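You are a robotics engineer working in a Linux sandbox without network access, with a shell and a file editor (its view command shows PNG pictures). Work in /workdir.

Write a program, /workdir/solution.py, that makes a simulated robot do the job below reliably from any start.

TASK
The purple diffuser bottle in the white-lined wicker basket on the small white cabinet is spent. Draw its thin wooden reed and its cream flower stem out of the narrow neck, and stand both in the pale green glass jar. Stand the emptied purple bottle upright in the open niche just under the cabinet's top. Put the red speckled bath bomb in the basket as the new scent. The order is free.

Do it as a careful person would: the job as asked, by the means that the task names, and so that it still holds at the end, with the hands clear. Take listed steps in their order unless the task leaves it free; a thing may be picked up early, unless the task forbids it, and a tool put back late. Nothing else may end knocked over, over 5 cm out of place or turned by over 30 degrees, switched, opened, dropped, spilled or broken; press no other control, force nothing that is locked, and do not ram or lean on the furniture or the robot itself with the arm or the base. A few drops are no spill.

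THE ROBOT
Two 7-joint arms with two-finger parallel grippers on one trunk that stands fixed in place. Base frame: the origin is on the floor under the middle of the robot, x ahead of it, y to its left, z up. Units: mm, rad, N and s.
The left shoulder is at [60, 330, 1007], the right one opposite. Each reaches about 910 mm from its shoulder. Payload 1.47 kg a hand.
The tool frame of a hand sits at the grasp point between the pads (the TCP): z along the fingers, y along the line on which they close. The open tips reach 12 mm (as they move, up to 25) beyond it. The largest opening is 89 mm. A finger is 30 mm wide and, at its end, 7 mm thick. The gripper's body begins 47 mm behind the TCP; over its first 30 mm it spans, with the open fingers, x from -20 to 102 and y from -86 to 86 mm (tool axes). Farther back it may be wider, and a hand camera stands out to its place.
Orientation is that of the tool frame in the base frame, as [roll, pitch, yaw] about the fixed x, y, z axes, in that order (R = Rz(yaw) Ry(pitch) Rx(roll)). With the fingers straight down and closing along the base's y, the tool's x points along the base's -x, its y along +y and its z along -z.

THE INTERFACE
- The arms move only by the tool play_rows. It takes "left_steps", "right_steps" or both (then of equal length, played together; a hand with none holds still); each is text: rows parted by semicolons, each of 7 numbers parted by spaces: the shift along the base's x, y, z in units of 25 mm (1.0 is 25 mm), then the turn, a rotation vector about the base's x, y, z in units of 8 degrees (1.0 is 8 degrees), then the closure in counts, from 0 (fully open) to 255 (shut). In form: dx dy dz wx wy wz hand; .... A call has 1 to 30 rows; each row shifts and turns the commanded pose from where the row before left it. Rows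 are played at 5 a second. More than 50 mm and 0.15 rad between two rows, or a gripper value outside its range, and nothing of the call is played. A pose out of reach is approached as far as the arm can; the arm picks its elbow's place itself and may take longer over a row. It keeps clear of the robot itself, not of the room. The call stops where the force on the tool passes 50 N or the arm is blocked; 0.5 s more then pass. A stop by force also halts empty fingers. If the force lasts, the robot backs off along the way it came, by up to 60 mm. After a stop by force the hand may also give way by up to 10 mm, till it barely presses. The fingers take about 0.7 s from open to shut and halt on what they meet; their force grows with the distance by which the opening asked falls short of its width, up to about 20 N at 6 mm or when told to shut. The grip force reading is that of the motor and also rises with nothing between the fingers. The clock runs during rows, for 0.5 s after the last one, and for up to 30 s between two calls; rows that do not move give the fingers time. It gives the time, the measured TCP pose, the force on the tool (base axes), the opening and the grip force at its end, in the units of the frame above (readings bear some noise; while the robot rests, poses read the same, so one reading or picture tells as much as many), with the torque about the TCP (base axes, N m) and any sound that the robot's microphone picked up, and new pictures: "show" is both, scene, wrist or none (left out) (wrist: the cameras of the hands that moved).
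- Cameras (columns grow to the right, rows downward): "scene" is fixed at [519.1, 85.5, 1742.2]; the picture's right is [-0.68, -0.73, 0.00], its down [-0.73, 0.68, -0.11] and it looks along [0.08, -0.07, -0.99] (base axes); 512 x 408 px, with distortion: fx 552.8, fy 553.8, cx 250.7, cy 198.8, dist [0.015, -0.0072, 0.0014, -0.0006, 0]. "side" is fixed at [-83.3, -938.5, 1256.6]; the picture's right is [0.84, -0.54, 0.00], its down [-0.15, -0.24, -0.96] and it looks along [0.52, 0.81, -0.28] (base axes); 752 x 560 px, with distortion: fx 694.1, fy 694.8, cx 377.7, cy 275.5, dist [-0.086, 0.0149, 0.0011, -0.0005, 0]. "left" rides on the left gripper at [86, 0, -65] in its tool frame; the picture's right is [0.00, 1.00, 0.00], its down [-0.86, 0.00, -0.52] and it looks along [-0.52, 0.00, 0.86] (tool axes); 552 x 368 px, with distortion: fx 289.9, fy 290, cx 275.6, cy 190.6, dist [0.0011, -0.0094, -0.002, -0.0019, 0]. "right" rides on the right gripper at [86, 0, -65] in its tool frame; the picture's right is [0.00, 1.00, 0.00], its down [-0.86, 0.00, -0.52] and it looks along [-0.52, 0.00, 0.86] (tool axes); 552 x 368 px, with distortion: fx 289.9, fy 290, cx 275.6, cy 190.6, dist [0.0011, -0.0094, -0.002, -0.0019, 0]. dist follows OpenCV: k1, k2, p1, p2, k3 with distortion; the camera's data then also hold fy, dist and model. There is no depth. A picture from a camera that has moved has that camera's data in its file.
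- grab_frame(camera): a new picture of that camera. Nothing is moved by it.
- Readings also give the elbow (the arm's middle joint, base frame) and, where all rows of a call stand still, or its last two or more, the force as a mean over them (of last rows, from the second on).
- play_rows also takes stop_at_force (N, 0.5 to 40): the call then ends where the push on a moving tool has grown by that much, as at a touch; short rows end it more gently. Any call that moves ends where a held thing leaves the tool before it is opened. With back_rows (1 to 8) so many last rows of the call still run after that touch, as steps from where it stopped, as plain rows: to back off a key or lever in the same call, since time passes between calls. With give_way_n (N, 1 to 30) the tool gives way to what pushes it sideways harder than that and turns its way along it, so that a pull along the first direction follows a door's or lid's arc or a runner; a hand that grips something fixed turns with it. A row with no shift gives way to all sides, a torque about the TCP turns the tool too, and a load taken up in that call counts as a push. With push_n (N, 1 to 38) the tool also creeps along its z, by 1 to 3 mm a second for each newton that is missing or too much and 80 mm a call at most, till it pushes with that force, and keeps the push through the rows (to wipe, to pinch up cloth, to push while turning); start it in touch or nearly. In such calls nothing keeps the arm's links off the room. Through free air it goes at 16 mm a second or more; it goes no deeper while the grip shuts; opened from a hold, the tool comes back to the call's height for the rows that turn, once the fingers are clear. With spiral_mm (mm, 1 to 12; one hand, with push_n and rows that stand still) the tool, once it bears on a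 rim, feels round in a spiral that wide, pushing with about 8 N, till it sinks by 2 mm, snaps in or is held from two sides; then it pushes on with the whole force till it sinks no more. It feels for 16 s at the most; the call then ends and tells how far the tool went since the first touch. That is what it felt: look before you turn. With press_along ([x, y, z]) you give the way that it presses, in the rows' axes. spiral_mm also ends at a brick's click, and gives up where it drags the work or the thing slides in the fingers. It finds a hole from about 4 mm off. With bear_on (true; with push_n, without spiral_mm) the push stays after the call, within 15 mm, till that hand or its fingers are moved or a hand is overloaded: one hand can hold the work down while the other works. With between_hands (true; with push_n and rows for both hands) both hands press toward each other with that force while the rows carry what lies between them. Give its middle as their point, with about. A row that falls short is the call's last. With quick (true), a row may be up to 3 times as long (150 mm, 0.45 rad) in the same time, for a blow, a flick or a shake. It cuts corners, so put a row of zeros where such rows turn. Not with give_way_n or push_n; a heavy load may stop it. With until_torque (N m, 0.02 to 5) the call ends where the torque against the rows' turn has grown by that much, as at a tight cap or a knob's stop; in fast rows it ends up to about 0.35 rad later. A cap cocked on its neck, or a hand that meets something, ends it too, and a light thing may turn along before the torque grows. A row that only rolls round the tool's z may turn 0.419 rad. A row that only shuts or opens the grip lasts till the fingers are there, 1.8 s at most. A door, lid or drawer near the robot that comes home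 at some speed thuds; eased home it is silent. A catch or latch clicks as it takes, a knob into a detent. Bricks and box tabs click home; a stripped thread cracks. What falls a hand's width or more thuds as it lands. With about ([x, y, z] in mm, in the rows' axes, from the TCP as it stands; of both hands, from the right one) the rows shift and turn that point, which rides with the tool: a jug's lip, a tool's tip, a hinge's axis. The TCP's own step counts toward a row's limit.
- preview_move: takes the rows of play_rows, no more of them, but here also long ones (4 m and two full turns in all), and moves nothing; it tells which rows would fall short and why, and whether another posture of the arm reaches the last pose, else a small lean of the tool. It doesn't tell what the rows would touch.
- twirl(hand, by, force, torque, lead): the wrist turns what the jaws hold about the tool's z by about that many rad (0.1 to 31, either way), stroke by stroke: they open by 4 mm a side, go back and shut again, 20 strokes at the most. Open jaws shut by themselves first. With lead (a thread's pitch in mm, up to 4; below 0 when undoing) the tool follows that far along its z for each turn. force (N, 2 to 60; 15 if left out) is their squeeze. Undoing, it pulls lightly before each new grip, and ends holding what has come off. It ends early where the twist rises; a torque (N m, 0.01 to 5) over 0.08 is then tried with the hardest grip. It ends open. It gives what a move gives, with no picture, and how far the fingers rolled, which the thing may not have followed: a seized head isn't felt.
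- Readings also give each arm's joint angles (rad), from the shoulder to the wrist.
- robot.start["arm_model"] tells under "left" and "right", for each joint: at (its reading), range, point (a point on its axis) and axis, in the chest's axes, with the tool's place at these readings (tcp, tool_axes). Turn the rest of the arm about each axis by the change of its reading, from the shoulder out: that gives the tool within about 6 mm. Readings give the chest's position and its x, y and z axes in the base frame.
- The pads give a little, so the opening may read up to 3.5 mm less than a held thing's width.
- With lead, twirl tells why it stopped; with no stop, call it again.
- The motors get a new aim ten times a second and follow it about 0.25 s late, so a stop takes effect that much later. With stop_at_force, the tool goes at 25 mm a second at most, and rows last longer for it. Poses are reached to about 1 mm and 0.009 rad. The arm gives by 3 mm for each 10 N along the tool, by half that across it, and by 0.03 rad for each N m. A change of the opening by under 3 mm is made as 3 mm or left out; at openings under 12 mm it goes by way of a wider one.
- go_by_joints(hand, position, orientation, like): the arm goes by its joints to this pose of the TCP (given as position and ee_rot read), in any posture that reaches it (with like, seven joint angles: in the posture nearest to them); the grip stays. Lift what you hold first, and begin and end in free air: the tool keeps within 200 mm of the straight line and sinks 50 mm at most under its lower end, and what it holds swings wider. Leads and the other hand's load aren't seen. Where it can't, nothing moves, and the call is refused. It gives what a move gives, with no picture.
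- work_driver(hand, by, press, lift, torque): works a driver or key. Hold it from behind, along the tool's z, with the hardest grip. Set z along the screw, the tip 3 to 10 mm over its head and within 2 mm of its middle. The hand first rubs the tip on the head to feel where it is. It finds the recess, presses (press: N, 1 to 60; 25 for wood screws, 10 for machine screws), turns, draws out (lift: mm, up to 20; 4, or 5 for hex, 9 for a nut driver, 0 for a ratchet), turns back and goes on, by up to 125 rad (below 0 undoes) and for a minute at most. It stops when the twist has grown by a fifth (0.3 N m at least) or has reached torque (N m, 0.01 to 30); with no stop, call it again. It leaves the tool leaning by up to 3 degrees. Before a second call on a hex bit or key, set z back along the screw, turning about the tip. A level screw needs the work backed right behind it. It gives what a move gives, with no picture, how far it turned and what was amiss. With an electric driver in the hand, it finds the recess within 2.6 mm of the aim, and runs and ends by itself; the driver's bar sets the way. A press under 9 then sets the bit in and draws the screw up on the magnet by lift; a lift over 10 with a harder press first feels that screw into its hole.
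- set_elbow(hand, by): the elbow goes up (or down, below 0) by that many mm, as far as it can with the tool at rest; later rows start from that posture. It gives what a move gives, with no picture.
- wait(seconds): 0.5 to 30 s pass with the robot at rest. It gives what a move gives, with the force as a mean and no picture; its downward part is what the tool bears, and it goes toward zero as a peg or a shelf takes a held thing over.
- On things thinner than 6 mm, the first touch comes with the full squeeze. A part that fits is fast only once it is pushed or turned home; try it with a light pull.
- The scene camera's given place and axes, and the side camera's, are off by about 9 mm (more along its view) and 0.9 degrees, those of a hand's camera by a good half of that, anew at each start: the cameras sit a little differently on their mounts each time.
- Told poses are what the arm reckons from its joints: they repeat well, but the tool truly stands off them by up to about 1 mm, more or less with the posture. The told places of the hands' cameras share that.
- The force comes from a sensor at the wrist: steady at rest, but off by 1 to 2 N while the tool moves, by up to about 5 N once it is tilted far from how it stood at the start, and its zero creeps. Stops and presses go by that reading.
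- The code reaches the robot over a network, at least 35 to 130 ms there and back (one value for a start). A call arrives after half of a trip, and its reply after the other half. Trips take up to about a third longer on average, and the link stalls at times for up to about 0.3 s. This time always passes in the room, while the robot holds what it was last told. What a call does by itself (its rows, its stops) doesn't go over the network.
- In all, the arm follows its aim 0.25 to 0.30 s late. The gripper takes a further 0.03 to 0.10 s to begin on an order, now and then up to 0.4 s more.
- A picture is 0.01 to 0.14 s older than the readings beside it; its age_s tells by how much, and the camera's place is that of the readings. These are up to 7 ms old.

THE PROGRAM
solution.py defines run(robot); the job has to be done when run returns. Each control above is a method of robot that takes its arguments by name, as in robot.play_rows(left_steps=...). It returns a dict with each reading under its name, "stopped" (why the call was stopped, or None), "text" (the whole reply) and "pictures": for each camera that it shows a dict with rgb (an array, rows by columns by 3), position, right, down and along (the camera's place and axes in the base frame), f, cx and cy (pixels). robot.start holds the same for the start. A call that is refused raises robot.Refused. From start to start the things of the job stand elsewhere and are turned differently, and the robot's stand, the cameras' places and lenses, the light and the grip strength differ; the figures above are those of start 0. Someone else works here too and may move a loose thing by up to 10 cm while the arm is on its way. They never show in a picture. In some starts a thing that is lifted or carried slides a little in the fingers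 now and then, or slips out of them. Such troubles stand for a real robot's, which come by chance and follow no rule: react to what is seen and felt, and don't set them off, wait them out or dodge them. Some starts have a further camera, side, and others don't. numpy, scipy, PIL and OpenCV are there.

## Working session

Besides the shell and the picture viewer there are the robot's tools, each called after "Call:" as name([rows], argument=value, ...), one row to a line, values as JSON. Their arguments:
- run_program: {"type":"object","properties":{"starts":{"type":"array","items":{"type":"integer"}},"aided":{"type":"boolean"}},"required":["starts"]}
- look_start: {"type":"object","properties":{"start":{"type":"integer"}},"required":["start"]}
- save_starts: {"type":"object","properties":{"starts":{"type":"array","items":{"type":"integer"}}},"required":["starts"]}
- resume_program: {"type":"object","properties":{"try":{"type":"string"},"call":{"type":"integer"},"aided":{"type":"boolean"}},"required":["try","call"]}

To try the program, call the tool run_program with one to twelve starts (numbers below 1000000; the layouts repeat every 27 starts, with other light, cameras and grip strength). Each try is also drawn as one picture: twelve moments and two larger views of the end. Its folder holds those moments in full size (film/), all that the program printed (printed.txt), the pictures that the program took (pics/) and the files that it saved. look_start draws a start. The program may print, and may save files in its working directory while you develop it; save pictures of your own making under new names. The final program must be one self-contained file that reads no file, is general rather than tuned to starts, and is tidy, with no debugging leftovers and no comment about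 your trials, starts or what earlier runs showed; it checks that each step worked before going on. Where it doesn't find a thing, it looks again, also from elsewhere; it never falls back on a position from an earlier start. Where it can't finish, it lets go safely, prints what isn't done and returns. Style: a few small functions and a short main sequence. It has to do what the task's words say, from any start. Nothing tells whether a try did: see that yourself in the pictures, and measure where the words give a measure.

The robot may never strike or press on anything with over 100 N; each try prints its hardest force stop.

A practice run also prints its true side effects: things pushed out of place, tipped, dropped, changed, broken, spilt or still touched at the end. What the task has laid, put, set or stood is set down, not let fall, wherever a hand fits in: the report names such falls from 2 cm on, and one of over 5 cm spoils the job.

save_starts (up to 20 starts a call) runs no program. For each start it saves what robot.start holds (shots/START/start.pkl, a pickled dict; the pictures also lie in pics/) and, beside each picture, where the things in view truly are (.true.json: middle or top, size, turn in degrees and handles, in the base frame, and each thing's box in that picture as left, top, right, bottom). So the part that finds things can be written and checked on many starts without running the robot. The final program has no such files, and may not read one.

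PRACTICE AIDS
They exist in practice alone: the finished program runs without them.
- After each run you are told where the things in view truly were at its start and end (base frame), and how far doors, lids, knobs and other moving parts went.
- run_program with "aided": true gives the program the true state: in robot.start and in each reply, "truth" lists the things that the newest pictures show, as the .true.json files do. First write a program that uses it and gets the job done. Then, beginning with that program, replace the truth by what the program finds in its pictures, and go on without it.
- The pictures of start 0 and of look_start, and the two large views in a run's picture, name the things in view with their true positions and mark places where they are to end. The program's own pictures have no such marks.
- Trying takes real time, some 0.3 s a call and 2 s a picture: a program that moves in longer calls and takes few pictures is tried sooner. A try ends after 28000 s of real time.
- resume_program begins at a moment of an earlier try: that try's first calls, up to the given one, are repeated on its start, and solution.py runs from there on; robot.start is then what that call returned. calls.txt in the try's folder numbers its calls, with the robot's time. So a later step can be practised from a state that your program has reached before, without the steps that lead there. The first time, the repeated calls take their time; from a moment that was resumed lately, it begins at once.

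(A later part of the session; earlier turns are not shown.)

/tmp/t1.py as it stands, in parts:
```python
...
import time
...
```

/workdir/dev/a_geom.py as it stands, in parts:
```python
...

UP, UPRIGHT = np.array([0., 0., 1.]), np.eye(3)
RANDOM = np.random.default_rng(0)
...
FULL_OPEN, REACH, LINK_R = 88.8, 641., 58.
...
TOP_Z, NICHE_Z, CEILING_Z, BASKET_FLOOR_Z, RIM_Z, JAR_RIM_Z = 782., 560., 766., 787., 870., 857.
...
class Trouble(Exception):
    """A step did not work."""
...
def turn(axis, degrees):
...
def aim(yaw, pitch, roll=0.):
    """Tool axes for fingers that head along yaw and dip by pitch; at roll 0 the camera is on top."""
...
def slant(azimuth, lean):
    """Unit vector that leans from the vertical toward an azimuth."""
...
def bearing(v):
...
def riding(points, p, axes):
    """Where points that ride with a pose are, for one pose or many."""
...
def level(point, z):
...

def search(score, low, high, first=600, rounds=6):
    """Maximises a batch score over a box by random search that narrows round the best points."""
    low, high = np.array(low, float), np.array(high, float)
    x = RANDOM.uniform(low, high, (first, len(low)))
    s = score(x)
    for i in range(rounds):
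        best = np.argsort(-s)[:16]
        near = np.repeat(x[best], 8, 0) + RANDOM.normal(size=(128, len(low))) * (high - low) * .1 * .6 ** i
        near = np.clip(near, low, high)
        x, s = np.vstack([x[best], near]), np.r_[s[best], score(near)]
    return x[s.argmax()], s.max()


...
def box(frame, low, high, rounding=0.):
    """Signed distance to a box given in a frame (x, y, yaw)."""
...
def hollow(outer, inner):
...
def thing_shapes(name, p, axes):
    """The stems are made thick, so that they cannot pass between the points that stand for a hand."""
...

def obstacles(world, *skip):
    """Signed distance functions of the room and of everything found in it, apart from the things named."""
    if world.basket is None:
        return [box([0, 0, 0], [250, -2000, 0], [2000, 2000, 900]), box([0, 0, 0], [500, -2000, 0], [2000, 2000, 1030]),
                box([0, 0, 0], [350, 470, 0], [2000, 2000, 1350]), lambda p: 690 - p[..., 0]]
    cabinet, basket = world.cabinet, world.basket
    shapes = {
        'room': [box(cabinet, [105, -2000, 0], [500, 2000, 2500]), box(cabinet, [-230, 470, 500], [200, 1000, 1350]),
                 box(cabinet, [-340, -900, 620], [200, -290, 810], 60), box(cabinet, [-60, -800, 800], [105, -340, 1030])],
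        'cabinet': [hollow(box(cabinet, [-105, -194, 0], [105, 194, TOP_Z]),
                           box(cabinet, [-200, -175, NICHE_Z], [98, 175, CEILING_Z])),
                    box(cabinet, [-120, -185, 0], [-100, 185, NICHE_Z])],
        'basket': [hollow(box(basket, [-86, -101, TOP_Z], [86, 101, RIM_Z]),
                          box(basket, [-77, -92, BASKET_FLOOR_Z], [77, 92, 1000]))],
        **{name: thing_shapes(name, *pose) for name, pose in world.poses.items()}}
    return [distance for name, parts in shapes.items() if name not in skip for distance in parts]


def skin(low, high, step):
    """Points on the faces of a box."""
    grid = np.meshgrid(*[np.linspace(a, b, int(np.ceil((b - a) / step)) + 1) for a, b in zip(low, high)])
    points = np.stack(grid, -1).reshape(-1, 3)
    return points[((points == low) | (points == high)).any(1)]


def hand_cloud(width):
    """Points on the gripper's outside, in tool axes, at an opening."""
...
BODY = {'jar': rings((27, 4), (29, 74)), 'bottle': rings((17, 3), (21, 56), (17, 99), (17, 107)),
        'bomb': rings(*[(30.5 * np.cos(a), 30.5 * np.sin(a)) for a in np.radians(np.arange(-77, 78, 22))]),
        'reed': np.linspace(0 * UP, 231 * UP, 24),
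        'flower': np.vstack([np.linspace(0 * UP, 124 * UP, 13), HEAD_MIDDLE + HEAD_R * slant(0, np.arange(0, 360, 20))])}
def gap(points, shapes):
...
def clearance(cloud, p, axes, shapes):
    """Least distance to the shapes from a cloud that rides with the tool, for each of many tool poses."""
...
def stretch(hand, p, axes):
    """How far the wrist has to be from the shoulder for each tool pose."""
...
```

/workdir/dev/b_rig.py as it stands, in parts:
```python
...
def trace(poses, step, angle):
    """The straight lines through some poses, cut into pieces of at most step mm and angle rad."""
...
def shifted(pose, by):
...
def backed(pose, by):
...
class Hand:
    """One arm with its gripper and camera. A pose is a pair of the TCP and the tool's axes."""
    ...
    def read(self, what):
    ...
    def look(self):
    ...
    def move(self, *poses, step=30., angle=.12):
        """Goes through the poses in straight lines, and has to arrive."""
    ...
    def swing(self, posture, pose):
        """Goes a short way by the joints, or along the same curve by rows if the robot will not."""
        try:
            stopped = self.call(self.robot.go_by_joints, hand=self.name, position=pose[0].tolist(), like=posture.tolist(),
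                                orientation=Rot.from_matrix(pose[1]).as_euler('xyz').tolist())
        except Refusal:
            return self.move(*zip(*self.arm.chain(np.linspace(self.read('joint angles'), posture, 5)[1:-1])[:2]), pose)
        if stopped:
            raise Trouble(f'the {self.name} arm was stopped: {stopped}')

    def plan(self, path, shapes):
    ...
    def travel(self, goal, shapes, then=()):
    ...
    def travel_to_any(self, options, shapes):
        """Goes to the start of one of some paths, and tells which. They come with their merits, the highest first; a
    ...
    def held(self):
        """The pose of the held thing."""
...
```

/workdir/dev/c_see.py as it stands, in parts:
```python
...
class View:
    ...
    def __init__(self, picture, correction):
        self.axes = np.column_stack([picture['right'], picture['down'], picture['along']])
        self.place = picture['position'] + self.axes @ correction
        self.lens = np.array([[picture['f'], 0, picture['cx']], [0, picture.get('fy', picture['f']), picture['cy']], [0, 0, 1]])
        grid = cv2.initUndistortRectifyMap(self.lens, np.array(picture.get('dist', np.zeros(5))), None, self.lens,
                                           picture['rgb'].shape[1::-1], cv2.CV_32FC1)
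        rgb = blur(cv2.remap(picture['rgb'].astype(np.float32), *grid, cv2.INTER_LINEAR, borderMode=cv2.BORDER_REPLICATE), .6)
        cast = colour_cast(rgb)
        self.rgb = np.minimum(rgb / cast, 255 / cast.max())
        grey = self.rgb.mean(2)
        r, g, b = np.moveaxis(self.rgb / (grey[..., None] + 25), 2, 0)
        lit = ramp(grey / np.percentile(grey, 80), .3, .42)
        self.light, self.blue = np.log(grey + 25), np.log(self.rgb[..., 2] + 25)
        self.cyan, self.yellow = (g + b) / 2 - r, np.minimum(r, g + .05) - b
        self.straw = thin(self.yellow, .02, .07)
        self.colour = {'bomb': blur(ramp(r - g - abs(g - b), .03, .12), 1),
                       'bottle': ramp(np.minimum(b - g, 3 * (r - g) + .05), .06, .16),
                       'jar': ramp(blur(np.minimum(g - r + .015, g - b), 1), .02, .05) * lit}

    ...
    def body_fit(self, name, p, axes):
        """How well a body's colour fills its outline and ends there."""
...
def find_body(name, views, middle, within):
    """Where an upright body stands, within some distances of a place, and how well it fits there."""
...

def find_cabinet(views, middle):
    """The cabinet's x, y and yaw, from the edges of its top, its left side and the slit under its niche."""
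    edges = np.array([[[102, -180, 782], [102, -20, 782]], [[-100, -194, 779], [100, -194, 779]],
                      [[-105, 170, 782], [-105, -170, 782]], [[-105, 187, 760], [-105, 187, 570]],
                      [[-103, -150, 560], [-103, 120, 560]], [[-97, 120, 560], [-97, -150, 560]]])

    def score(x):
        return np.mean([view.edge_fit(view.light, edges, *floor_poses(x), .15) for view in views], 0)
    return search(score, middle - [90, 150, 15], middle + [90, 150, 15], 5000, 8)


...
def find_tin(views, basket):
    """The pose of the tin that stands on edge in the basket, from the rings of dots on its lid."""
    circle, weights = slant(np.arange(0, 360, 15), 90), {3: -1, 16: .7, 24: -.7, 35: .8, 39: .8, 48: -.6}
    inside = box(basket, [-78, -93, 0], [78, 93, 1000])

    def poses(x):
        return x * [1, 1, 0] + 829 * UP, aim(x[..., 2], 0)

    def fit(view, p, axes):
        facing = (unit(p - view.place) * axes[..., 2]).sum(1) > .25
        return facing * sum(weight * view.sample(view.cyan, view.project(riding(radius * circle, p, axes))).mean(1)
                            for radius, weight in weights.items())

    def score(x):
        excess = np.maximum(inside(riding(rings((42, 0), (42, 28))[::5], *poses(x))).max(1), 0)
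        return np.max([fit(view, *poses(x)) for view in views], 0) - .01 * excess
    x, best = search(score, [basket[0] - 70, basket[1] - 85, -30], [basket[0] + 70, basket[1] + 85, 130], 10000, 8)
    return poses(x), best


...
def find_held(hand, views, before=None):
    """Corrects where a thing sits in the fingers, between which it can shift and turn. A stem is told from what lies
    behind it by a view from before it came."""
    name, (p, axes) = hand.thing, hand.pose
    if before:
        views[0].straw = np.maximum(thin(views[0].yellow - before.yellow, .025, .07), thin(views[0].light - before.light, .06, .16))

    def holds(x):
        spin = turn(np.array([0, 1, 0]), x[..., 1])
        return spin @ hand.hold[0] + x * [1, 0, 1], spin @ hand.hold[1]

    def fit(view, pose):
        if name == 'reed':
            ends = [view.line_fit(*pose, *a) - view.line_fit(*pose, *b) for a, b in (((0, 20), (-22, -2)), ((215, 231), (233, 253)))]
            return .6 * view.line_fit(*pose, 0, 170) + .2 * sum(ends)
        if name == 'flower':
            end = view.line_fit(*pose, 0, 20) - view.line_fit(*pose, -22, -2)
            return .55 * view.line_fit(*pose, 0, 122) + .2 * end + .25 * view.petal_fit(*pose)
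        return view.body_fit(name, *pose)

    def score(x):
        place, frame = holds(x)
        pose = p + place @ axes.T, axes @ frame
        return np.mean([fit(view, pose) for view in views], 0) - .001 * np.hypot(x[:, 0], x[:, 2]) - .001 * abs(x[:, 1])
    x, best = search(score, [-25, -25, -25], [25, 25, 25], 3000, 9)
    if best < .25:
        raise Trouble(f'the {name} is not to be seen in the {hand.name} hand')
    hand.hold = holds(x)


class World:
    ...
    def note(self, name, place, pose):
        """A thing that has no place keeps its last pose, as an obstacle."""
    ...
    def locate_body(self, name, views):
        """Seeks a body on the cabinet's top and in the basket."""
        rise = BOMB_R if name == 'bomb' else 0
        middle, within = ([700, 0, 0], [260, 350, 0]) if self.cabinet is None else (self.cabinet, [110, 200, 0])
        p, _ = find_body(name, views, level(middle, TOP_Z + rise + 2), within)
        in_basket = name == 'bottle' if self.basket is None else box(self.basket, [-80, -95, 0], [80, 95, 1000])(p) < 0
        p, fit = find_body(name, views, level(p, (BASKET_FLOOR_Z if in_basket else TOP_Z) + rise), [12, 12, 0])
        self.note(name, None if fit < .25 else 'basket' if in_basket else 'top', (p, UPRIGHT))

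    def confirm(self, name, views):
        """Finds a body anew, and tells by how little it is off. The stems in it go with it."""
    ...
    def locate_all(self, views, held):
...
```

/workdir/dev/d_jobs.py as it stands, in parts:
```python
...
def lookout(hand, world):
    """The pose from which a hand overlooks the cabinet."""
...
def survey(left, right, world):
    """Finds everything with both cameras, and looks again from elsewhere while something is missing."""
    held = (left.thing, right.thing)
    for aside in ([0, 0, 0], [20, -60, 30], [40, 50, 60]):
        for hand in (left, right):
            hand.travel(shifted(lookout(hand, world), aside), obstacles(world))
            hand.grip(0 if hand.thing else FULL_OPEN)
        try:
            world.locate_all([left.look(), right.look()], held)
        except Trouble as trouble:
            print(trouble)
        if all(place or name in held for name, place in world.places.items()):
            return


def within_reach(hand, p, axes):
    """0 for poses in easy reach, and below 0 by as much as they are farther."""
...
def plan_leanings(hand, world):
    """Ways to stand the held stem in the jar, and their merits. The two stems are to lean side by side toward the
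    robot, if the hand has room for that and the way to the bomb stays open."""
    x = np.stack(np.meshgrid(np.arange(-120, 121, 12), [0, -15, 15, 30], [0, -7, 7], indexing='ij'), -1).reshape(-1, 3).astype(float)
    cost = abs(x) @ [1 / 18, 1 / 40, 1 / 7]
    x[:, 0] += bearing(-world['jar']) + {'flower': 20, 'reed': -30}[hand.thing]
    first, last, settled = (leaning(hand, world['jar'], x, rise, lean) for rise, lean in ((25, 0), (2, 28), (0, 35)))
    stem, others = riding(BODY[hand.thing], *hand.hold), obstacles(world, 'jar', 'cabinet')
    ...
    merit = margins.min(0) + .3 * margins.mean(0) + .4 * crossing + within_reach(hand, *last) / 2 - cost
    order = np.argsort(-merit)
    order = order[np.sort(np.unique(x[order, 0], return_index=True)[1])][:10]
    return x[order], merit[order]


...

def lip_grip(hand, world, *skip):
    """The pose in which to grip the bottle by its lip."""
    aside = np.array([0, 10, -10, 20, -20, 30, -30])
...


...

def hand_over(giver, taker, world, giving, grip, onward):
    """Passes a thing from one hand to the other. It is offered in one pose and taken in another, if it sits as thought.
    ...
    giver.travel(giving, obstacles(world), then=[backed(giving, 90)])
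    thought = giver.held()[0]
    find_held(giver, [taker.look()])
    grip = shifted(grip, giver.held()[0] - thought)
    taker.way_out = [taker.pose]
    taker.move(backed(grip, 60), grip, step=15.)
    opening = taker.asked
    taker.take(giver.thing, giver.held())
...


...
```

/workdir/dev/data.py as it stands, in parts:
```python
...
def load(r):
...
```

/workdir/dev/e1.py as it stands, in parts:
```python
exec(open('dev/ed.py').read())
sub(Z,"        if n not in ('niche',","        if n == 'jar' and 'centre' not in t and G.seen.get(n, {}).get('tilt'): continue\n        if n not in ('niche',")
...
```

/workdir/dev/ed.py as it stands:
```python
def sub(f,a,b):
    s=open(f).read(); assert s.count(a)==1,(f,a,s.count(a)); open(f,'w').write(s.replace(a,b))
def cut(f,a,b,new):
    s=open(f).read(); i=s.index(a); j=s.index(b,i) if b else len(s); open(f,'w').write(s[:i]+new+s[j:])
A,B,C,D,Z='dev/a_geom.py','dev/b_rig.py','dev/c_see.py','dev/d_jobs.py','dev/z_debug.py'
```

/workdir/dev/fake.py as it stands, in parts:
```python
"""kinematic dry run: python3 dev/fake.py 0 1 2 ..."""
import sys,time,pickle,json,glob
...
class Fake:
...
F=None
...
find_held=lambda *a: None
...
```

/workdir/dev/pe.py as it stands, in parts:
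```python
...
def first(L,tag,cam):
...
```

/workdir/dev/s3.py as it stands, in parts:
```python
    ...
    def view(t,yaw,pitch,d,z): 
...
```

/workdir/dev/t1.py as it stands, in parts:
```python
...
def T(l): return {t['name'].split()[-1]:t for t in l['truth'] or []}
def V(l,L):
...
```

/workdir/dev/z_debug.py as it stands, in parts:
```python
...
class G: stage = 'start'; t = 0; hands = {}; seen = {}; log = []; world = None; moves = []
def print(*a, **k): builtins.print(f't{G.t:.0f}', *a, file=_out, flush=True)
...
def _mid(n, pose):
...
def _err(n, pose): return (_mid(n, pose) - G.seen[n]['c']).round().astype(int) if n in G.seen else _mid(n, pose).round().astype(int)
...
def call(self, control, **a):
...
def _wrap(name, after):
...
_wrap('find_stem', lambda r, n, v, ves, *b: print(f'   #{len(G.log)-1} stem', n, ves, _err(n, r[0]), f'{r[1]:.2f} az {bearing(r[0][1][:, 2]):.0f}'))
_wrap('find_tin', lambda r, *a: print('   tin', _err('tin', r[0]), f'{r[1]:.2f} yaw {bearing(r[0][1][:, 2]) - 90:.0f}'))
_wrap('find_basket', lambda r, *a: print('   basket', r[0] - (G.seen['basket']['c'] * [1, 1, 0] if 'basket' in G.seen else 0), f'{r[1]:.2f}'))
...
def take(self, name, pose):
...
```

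```bash
cd /workdir
cp -r dev dev_bak_013; cat > dev/fb.py <<'E'
exec(open('dev/t1.py').read())
import glob
def tipped(x):
    axes = turn(UP, x[..., 2]) @ turn(np.array([0, 1, 0]), x[..., 3])
    return x[..., :3] * [1, 1, 0] + (BASKET_FLOOR_Z + 21 * np.sin(np.radians(x[..., 3:]))) * UP - 54 * axes[..., 2] * [1, 1, 0], axes
def find_tipped(views, b):
    def score(x): return np.mean([view.body_fit('bottle', *tipped(x)) for view in views], 0)
    x, fit = search(score, [b[0]-70, b[1]-85, -180, 0], [b[0]+70, b[1]+85, 180, 93], 3000, 9)
    return tipped(x), fit, x
L=pickle.load(open(f'runs/013_start42/log.pkl','rb'))
import time
for idx in ([20],[21,22],[23],[21,22,23],[18,19],[2,3]):
    views=[V(L[i],L) for i in idx]; t=time.time()
    pose,fit,x=find_tipped(views,np.array([585,115,3])); tr=T(L[idx[0]])['bottle']
    p,f=find_body('bottle',views,np.array([585,115,787.]),[80,90,0])
    print(idx,x,f'{fit:.2f}',pose[0]+54*pose[1][:,2],tr['centre'],tr['tilt'],'upright',f'{f:.2f}',round(time.time()-t,1))
# upright fits in all runs
import re
fits=[float(m) for f in glob.glob('runs/01[013]_*/trace.txt') if '013_start42' not in f for m in re.findall(r'body bottle \[ *-?\d +-?\d +-?\d\] ([\d.]+)',open(f).read())]
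print(np.percentile(fits,[0,1,5,50,95])*100)
# weight
for s in (46,48,33):
    M=pickle.load(open(f'runs/013_start{s}/moves.pkl','rb'))['moves']
    print([m['f'][2] for m in M if m['stage']=='fetch_bottle' and m['hand']=='left'][-4:])
E
export OMP_NUM_THREADS=1; python3 dev/fb.py
```

```text
[20] [625.2  74.7 136.6   1.6] 0.70 [625.2  74.7 841.6] [625.0, 75.0, 841.0] 0 upright 0.66 0.1
[21, 22] [636.7 134.4 102.3  88.5] 0.66 [636.7 134.4 809.4] [636.0, 134.0, 807.0] 92 upright 0.29 0.1
[23] [637.7 133.2  98.4  90.7] 0.69 [637.7 133.2 807.3] [636.0, 134.0, 807.0] 92 upright 0.36 0.1
[21, 22, 23] [637.8 134.7  99.   91.9] 0.66 [637.8 134.7 806.2] [636.0, 134.0, 807.0] 92 upright 0.29 0.2
[18, 19] [625.   75.9 114.8   1.3] 0.83 [625.   75.9 841.5] [625.0, 75.0, 841.0] 0 upright 0.82 0.1
[2, 3] [624.9  75.5 163.4   0.5] 0.60 [624.9  75.5 841.2] [625.0, 75.0, 841.0] 0 upright 0.58 0.1
[50.  52.8 56.  70.  81. ]
[np.float64(-0.6), np.float64(-0.2), np.float64(0.0), np.float64(-1.6)]
[np.float64(0.1), np.float64(-0.1), np.float64(-0.3), np.float64(-1.2)]
[np.float64(-0.1), np.float64(0.4), np.float64(0.1), np.float64(-1.5)]
```

```bash
cd /workdir; cat > dev/fb2.py <<'E'
src=open('dev/fake.py').read(); exec(src[:src.index('F=None')])
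def tipped(x):
    axes = turn(UP, x[..., 2]) @ turn(np.array([0, 1, 0]), x[..., 3])
    return x[..., :3] * [1, 1, 0] + (BASKET_FLOOR_Z + 21 * np.sin(np.radians(x[..., 3:]))) * UP - 54 * axes[..., 2] * [1, 1, 0], axes
rng=np.random.default_rng(1)
def best(w,hand,h,width,rolls=(0,180),lo=-45,hi=50):
    foot,frame=w.poses['bottle']; cloud,shapes=hand_cloud(width),obstacles(w,'bottle'); out=[]
    for roll in rolls:
        def poses(x):
            axes=frame@aim(x[...,0],x[...,1],roll); return foot+x[...,3:]*frame[:,2]-x[...,2:3]*axes[...,2],axes
        def score(x):
            p,axes=poses(x); room=np.min([clearance(cloud,p-d*axes[...,2],axes,shapes) for d in (0,25,60)],0)
            return np.minimum(room,8)+np.minimum(REACH-stretch(hand,p,axes),0)
        x,s=search(score,[-180,lo,8,h[0]],[180,hi,17,h[1]],400,4); out.append(f'{s:4.0f}({x[0]:4.0f},{x[1]:3.0f})')
    return ' '.join(out)
for k in (15,0,2,7,21,0,2,15,4,5,19,22,3,6,9,11):
    w=Fake(k,0).w; w.take('reed'); w.take('flower')
    b=w.basket
    while True:
        x=np.array([b[0]+rng.uniform(-60,60),b[1]+rng.uniform(-75,60),rng.uniform(-180,180),90]) if k!=15 else np.array([637,134,99,90.])
        pose=tipped(x); g=gap(riding(BODY['bottle'],*pose)[...],[lambda p:-box(b,[-77,-92,0],[77,92,1000])(p)]+thing_shapes('tin',*w.poses['tin']))
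        if k==15 or -1<g and np.hypot(*(pose[0]-w['bottle'])[:2])<55: break
    w.poses['bottle']=pose
    print(k,(x-[b[0],b[1],0,0]).round(),f'gap {g:.0f}','| lip L',best(w,'left',(99,104),44),'| lip R',best(w,'right',(99,104),44),'| body R',best(w,'right',(25,45),54),'| body L',best(w,'left',(25,45),54),flush=True)
E
export OMP_NUM_THREADS=1; python3 dev/fb2.py
```

```text
15 [52. 19. 99. 90.] gap -0 | lip L   -2( -31,  7)   -2( -26,  6) | lip R   -1( -28,  5)   -2( -27,  5) | body R   -4( -34,-20)   -4( -27,-16) | body L   -4( -28,-10)   -4( -32,-16)
0 [  8. -54. 163.  90.] gap 5 | lip L   -3(  -6,  2)   -3( -16, -3) | lip R   -3( -13, -8)   -2(  -8,  8) | body R   -4( -28, -3)   -4(  -7, 17) | body L   -4(  -0,  1)   -4(  -3, 10)
2 [  26.  -38. -132.   90.] gap 3 | lip L   -4(  29, -9)   -4(  19, 19) | lip R   -4(   4, 33)   -4( -11, 40) | body R   -5(  19, 47)   -4(  27, 50) | body L   -5(  27, 45)   -4(  28, 50)
7 [ -9. -58. 168.  90.] gap 4 | lip L   -4( -23, 28)   -4(  -8, -9) | lip R   -2(   1, -7)   -3(   1, -8) | body R   -3(  -9, 29)   -3( -10, 32) | body L   -3( -10, 31)   -4(  -3, 11)
21 [  14.  -41. -144.   90.] gap 7 | lip L   -3(   5,  8)   -3(  23, -4) | lip R   -4( -31, 20)   -4(  32, 40) | body R   -4( -29, 44)   -4( -14, 46) | body L   -4( -12, 47)   -4( -13, 50)
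0 [-12. -28. 171.  90.] gap 7 | lip L   -4( -30, 50)   -4( -21,-10) | lip R   -4( -28,-10)   -4( -27, 12) | body R   -4( -40,-12)   -5( -40, 25) | body L   -6( -29,  3)   -7( -49, 48)
2 [ 27. -10. 103.  90.] gap 1 | lip L   -6( -91, 26)   -6( -91, 25) | lip R  -12( -94,-20)  -12( -67,-37) | body R   -4( -39,-19)   -4( -38,-15) | body L    0( -19,  1)    3( -17,  9)
15 [52. 19. 99. 90.] gap -0 | lip L   -2( -28,  7)   -2( -28,  5) | lip R   -2( -26,  7)   -2( -28,  4) | body R   -4( -37,-25)   -4( -29,-20) | body L   -4( -28,-18)   -4( -44,-10)
4 [ 39. -30.  68.  90.] gap 2 | lip L   -4( -40, 23)   -4( -40, 22) | lip R   -9(  16,-45)  -10( -85,-15) | body R    6( -14, -5)    5( -14, -2) | body L    5( -11,  1)    7( -12, -2)
5 [ 52. -15.  83.  90.] gap -0 | lip L   -4( -32, 15)   -4( -28, 12) | lip R   -8( -75,  7)  -10(-101, -2) | body R   -2( -39, -8)   -2( -33,-16) | body L   -2( -33,-18)   -2( -37,-14)
19 [ 37. -17.  96.  90.] gap 2 | lip L   -6( -51, 31)   -6( -49, 42) | lip R  -10( -76, 11)   -9( -81, 11) | body R   -1( -25,-16)   -1( -26,-17) | body L    3( -19,  5)    3( -19, -2)
22 [  -8.  -51. -167.   90.] gap 11 | lip L   -3(  15, -2)   -2(  15, -2) | lip R   -4(   3, 20)   -4(  38, 38) | body R   -3( -35, 16)   -3( -31, 20) | body L   -3( -36, 13)   -3( -36, 15)
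3 [   6.  -50. -147.   90.] gap 1 | lip L   -4(  13, 21)   -4(  11, 17) | lip R   -4(  22, 33)   -4(  32, 40) | body R   -4(   8, 36)   -4(  19, 45) | body L   -3(  10, 29)   -3(  10, 31)
6 [ 25. -47. 161.  90.] gap 1 | lip L   -3( -20, -1)   -4( -18,  7) | lip R   -3( -20,  3)   -3( -21,  7) | body R   -3( -18, 38)   -3( -18, 36) | body L   -2(  16, 10)   -3( -15, 32)
9 [  7. -61. 169.  90.] gap 2 | lip L   -3(  -4,  2)   -3(   2, 13) | lip R   -3(  -7,  9)   -3(  -7, 12) | body R   -4( -29,  3)   -4(  -7, 25) | body L   -3(  -5, 19)   -4(  -8, 26)
11 [   2.  -58. -178.   90.] gap 13 | lip L   -2(  16, 12)   -1(   3, 15) | lip R   -2(   3,  2)   -2(   3,  1) | body R   -3( -39, -2)   -3(  -2, 11) | body L   -4( -14, 28)   -3(  -2, 50)
```

```bash
cd /workdir; python3 - <<'E'
exec(open('dev/ed.py').read())
sub(A,'''def search(score, low''','''def grid(*values):
    """All combinations of some values, as rows."""
    return np.stack(np.meshgrid(*values, indexing='ij'), -1).reshape(-1, len(values)).astype(float)


def best_of_each(kinds, merits):
    """The indices of the best of each kind, the best first."""
    order = np.argsort(-merits)
    return order[np.sort(np.unique(kinds[order], return_index=True)[1])]


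def search(score, low''')
sub(A,'''    grid = np.meshgrid(*[np.linspace(a, b, int(np.ceil((b - a) / step)) + 1) for a, b in zip(low, high)])
    points = np.stack(grid, -1).reshape(-1, 3)
''','''    points = grid(*[np.linspace(a, b, int(np.ceil((b - a) / step)) + 1) for a, b in zip(low, high)])
''')
sub(C,'''        grid = cv2.initUndistortRectifyMap(''','''        maps = cv2.initUndistortRectifyMap(''')
sub(C,"*grid, cv2.INTER_LINEAR","*maps, cv2.INTER_LINEAR")
sub(D,"x = np.stack(np.meshgrid(np.arange(-120, 121, 12), [0, -15, 15, 30], [0, -7, 7], indexing='ij'), -1).reshape(-1, 3).astype(float)","x = grid(np.arange(-120, 121, 12), [0, -15, 15, 30], [0, -7, 7])")
sub(D,'''    order = np.argsort(-merit)
    order = order[np.sort(np.unique(x[order, 0], return_index=True)[1])][:10]
    return x[order], merit[order]
''','''    best = best_of_each(x[:, 0], merit)[:10]
    return x[best], merit[best]
''')
sub(C,'''def find_cabinet(''','''def find_tipped_bottle(views, middle):
    """The pose of a bottle that leans or lies near a place, and how well it fits."""
    def poses(x):
        axes = turn(UP, x[..., 2]) @ turn(ACROSS, x[..., 3])
        return (x[..., :3] - 54 * axes[..., 2]) * [1, 1, 0] + (middle[2] + 21 * axes[..., 2:, 0] ** 2) * UP, axes

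    def score(x):
        return np.mean([view.body_fit('bottle', *poses(x)) for view in views], 0)
    x, best = search(score, [*middle[:2] - 70, -180, 0], [*middle[:2] + 70, 180, 93], 3000, 9)
    return poses(x), best


def find_cabinet(''')
sub(A,"UP, UPRIGHT = np.array([0., 0., 1.]), np.eye(3)","ACROSS, UP, UPRIGHT = np.array([0., 1., 0.]), np.array([0., 0., 1.]), np.eye(3)")
sub(C,"spin = turn(np.array([0, 1, 0]), x[..., 1])","spin = turn(ACROSS, x[..., 1])")
sub(C,'''        self.note(name, None if fit < .25 else 'basket' if in_basket else 'top', (p, UPRIGHT))
''','''        pose = p, UPRIGHT
        if name == 'bottle' and fit < .6:
            tipped, better = find_tipped_bottle(views, p)
            if better > fit + .1:
                pose, fit = tipped, better
        self.note(name, None if fit < .25 else 'basket' if in_basket else 'top', pose)
''')
sub(C,"    x, best = search(score, [-25, -25, -25], [25, 25, 25], 3000, 9)","    within = np.array([25, 90 if name == 'bottle' else 25, 25])\n    x, best = search(score, -within, within, 3000, 9)")
cut(D,"def lip_grip(","def hand_over(",'''def lip(world):
    return world['bottle'] + 97 * world.poses['bottle'][1][:, 2]


def plan_lip_grips(hand, world):
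    """Grips on the lip of the bottle, be it standing or tipped, and their merits. They leave its body free for the
    other hand."""
    x, heading = grid(np.arange(0, 360, 5), np.arange(0, 36, 7), [0, 180], [8, 16]), hand.heading(lip(world))
    x = x[x[:, 1] * x[:, 2] == 0]
    axes = world.poses['bottle'][1] @ aim(heading + x[:, 0], x[:, 1], x[:, 2])
    p, shapes = lip(world) - x[:, 3:] * axes[..., 2], obstacles(world, 'bottle')
    if world.places['bottle'] == 'basket':
        shapes = obstacles(world, 'bottle', 'basket') + [hollow(lambda q: q[..., 2] - RIM_Z, basket_inside(world.basket, 3))]
    room = np.min([clearance(hand_cloud(46), p - d * axes[..., 2], axes, shapes) for d in (0, 35, 80)], 0)
    unusual = 2 * Rot.from_matrix(axes @ aim(heading, 35).T).magnitude() + x[:, 3] / 8
    merit = np.minimum(room, 8) + within_reach(hand, p, axes) - unusual
    return [((p[i], axes[i]), merit[i]) for i in best_of_each(x[:, 1] + x[:, 2], merit) if room[i] > -12]


def fetch_bottle(left, right, world, name):
    """Lifts the empty bottle by its lip with the left hand."""
    if 'bottle' in world.places.values():
        raise Trouble('the bottle is not empty')
    left.grip(46)
    grips, thought = plan_lip_grips(left, world), lip(world)
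    paths = [([backed(grip, 100), grip, shifted(grip, 120 * UP)], merit) for grip, merit in grips]
    grip = grips[left.travel_to_any(paths, obstacles(world))][0]
    world.confirm(name, [left.look()])
    grip = shifted(grip, lip(world) - thought)
    left.way_out = [left.pose]
    left.move(backed(grip, 60), grip, step=12.)
    left.take(name, world.take(name))
    left.way_out = [shifted(grip, 120 * UP)]
    left.withdraw()


''')
sub(A,'''def obstacles(world, *skip):''','''def basket_inside(basket, more=0.):
    return box(basket, [-77 - more, -92 - more, BASKET_FLOOR_Z], [77 + more, 92 + more, 1000])


def obstacles(world, *skip):''')
sub(A,'''[hollow(box(basket, [-86, -101, TOP_Z], [86, 101, RIM_Z]),
                          box(basket, [-77, -92, BASKET_FLOOR_Z], [77, 92, 1000]))],''','''[hollow(box(basket, [-86, -101, TOP_Z], [86, 101, RIM_Z]), basket_inside(basket))],''')
sub(C,"inside = box(basket, [-78, -93, 0], [78, 93, 1000])","inside = basket_inside(basket, 1)")
sub(C,"box(self.basket, [-80, -95, 0], [80, 95, 1000])(p) < 0","basket_inside(self.basket, 3)(level(p, RIM_Z)) < 0")
sub(D,'''    thought = giver.held()[0]
    find_held(giver, [taker.look()])
    grip = shifted(grip, giver.held()[0] - thought)
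''','''    thought = giver.held()
    find_held(giver, [taker.look()])
    if giver.thing == 'bottle' and (giver.held()[1][2, 2] < .98 or giver.pose[1][2, 2] < -.72):
        raise Trouble('the bottle has turned in the fingers')
    grip = shifted(grip, giver.held()[0] - thought[0])
''')
sub(D,'''        for hand in (left, right):
            hand.travel(shifted(lookout(hand, world), aside), obstacles(world))
            hand.grip(0 if hand.thing else FULL_OPEN)
        try:
''','''        try:
            for hand in (left, right):
                hand.travel(shifted(lookout(hand, world), aside), obstacles(world))
                hand.grip(0 if hand.thing else FULL_OPEN)
''')
sub(D,'''            world.locate_all([left.look(), right.look()], held)
        except Trouble as trouble:
            print(trouble)
        if all(place or name in held for name, place in world.places.items()):
            return
''','''            world.locate_all([left.look(), right.look()], held)
            if all(place or name in held for name, place in world.places.items()):
                return
        except Trouble as trouble:
            print(trouble)
''')
sub(B,'''        if stopped:
            raise Trouble(f'the {self.name} arm was stopped: {stopped}')
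''','''        if stopped or abs(self.read('joint angles') - posture).max() > 1:
            raise Trouble(f'the {self.name} arm did not get to its posture: {stopped or "it took another"}')
''')
sub(Z,"_wrap('find_tin'","""_wrap('find_tipped_bottle', lambda r, *a: print('   tipped', _err('bottle', r[0]), f'{r[1]:.2f} tilt {np.degrees(np.arccos(r[0][1][2, 2])):.0f} az {bearing(r[0][1][:, 2]):.0f}', _mid('bottle', r[0]) - level(G.world.basket if G.world.basket is not None else np.zeros(3), 0)))
_wrap('plan_lip_grips', lambda r, *a: print('   lip plan', np.array([x[1] for x in r])))
_wrap('find_tin'""")
E
cat > dev/y_drop.py <<'E'


# ---- practice only: let the bottle fall once
_withdraw = Hand.withdraw
def withdraw(self):
    if self.thing == 'bottle' and self.name == 'left' and G.stage == 'fetch_bottle' and not getattr(G, 'dropped', 0):
        G.dropped = 1; rng = np.random.default_rng(int(abs(self.pose[0]).sum() * 1000))
        p, axes = self.pose; az, lean = rng.uniform(0, 360), rng.uniform(8, 22)
        self.move((p + 70 * UP, turn(slant(az, 90), lean) @ axes), step=15.)
        self.thing = None; self.grip(50); self.call(self.robot.wait, seconds=2)
        self.way_out = [shifted(self.pose, 40 * UP)]
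        raise Trouble('PRACTICE DROP')
    _withdraw(self)
Hand.withdraw = withdraw
E
cat dev/build.py; cat > dev/fake_tip.py <<'E'
src=open('dev/fake.py').read()
src=src.replace("LIM={","""
_fb=fetch_bottle
def fetch_bottle(left,right,world,name):
    if not getattr(F,'tipped',0):
        F.tipped=1; w=F.w; b=w.basket; rng=F.rng
        while True:
            x=np.array([b[0]+rng.uniform(-60,60),b[1]+rng.uniform(-75,60),rng.uniform(-180,180),90]) if k!=15 else np.array([637,134,99,90.])
            A=turn(UP,x[2])@turn(ACROSS,x[3]); pose=(level(x,808)-54*A[:,2],A)
            g=gap(riding(BODY['bottle'],*pose),[lambda p:-box(b,[-77,-92,0],[77,92,1000])(p)]+thing_shapes('tin',*w.poses['tin']))
            if k==15 or -1<g and np.hypot(*(pose[0]-w['bottle'])[:2])<55: break
        w.poses['bottle']=pose; raise Trouble(f'tipped {(x-[b[0],b[1],0,0]).round()}')
    F.notes.append('lip'+str(np.round([m for g,m in plan_lip_grips(left,world)])))
    _fb(left,right,world,name)
LIM={""")
exec(src)
E
export OMP_NUM_THREADS=1; (timeout 560 python3 dev/fake_tip.py 15 2 7 > v/a.txt &) ; timeout 560 python3 dev/fake_tip.py 0 21 4 5 2>&1 | sed 's/{[^}]*}//g' | cut -c1-600; sleep 45; sed 's/{[^}]*}//g' v/a.txt | cut -c1-600
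```

```text
import sys
parts=['a_geom','b_rig','c_see','d_jobs']+sys.argv[1:]
open('/workdir/solution.py','w').write(''.join(open(f'/workdir/dev/{p}.py').read() for p in parts))
0 | [690  45] | 55s t161 c110 p42 rad26 |  | flower az 191 | (reed leans -83) |  | reed az 117 | !!transfer: tipped [ -11.  -48. -147.   90.] | lip[] | !!fetch_bottle: the left arm finds no way | pickr 10 | placer -7 | placel -1 | bomb drop -0 by left | !!survey: Not done: the bottle is not seen in the niche
      put_bomb:lhand-basket=-4 put_bomb:load-tin=1
<string>:119: UserWarning: Gimbal lock detected. Setting third angle to zero since it is not possible to uniquely determine all angles.
b_rig:120: UserWarning: Gimbal lock detected. Setting third angle to zero since it is not possible to uniquely determine all angles.
21 | [740  -5] | 50s t203 c129 p33 rad34 |  | flower az 204 | (reed leans 38) |  | reed az 152 | !!transfer: tipped [ -9. -60. 165.  90.] | lip[ -9. -13. -14. -18.] | [put_bottle l* L2.7] | pickr 12 | placer 2 | placel 6 | bomb drop -3 by left | OK
      fetch_bottle:lhand-basket=-4 fetch_bottle:lhand-tin=-4 put_bomb:lhand-basket=2
4 | [690  -5] | 64s t216 c136 p32 rad42 |  | flower az 201 | (reed leans 4) |  | reed az 116 | !!transfer: tipped [ 10. -39. 155.  90.] | lip[-14. -18.] | [put_bottle l* L2.5] | pickr 7 | placer 2 | [put_bomb r* L2.5] | bomb drop -0 by right | OK
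      fetch_bottle:lhand-basket=-5 fetch_bottle:lhand-tin=-10 fetch_bottle:lhand-reed=-11 fetch_bottle~:lhand-reed=-11 put_bomb~:rhand-reed=2 put_bomb:rhand-basket=3 put_bomb:rhand-reed=1
5 | [740  45] | 43s t204 c130 p33 rad37 |  | flower az 202 | (reed leans 111) |  | reed az 140 | !!transfer: tipped [ 21. -49. 177.  90.] | lip[-15. -16. -17. -19.] | [put_bottle l* L2.7] | pickr 11 | placer -1 | placel 7 | bomb drop -3 by left | OK
      fetch_bottle:lhand-basket=-4 fetch_bottle:lhand-tin=-8 put_bomb:lhand-basket=2
15 | [590  95] | 97s t229 c144 p32 rad45 |  | [put_flower l c0.4] | flower az 226 | (reed leans 114) |  | xput_reed | [put_reed l c0.3] | reed az 102 | !!transfer: tipped [52. 19. 99. 90.] | lip[ -9. -10. -11.] | [put_bottle r L3.4] | [put_bottle r* L2.9] | [survey r L3.4] | pickr 7 | placer 7 | bomb drop -3 by right | OK
      survey~:llimit-=6 fetch_bottle:lhand-basket=-4 fetch_bottle:lhand-tin=-4 fetch_bottle:load-tin=-3
2 | [790  45] | 38s t205 c130 p33 rad37 |  | flower az 172 | (reed leans -73) |  | reed az 120 | !!transfer: tipped [   6.  -36. -142.   90.] | lip[-11. -13. -17.] | xfetch_bottle | xput_bottle | [put_bottle l* L2.6] | [put_bottle r* L5.1] | pickr 10 | placer -4 | placel 3 | bomb drop -1 by left | OK
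      fetch_bottle:lhand-basket=-4 fetch_bottle:lhand-reed=-9 fetch_bottle~:lhand-reed=-9 put_bomb:lhand-basket=2 put_bomb:lhand-tin=1
7 | [690  45] | 38s t184 c116 p32 rad32 |  | flower az 196 | (reed leans 143) |  | reed az 164 | !!transfer: tipped [  -0.  -42. -176.   90.] | lip[ -9. -12. -12. -17.] | [put_bottle l* L2.7] | pickr 2 | placer 8 | bomb drop -0 by right | OK
      fetch_bottle:lhand-basket=-2 fetch_bottle:lhand-tin=-4<string>:119: UserWarning: Gimbal lock detected. Setting third angle to zero since it is not possible to uniquely determine all angles.
b_rig:120: UserWarning: Gimbal lock detected. Setting third angle to zero since it is not possible to uniquely determine all angles.
```

```bash
cd /workdir; python3 - <<'E'
exec(open('dev/ed.py').read())
sub(D,"np.arange(0, 36, 7), [0, 180]","np.arange(5, 36, 6), [0, 180]")
sub(D,"x = x[x[:, 1] * x[:, 2] == 0]","x = x[(x[:, 1] == 5) | (x[:, 2] == 0)]")
E
export OMP_NUM_THREADS=1; (timeout 300 python3 dev/fake.py 6 > v/a.txt &); timeout 300 python3 dev/fake.py 3 | cut -c1-500; cat v/a.txt | cut -c1-500; python3 dev/build.py z_debug y_drop
```

```text
3 | [790  45] | 34s t200 c127 p31 rad34 | {198:16 186:15 210:15} | flower az 181 | (reed leans -95) | {124:13 136:12 112:12} | reed az 136 | xput_bottle | [put_bottle r* L5.1] | pickr 12 | placer -4 | placel 3 | bomb drop -4 by left | OK
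      put_bomb:lhand-cabinet=0 put_bomb:lhand-basket=-2 put_bomb:lhand-tin=1 put_bomb:load-tin=1
```

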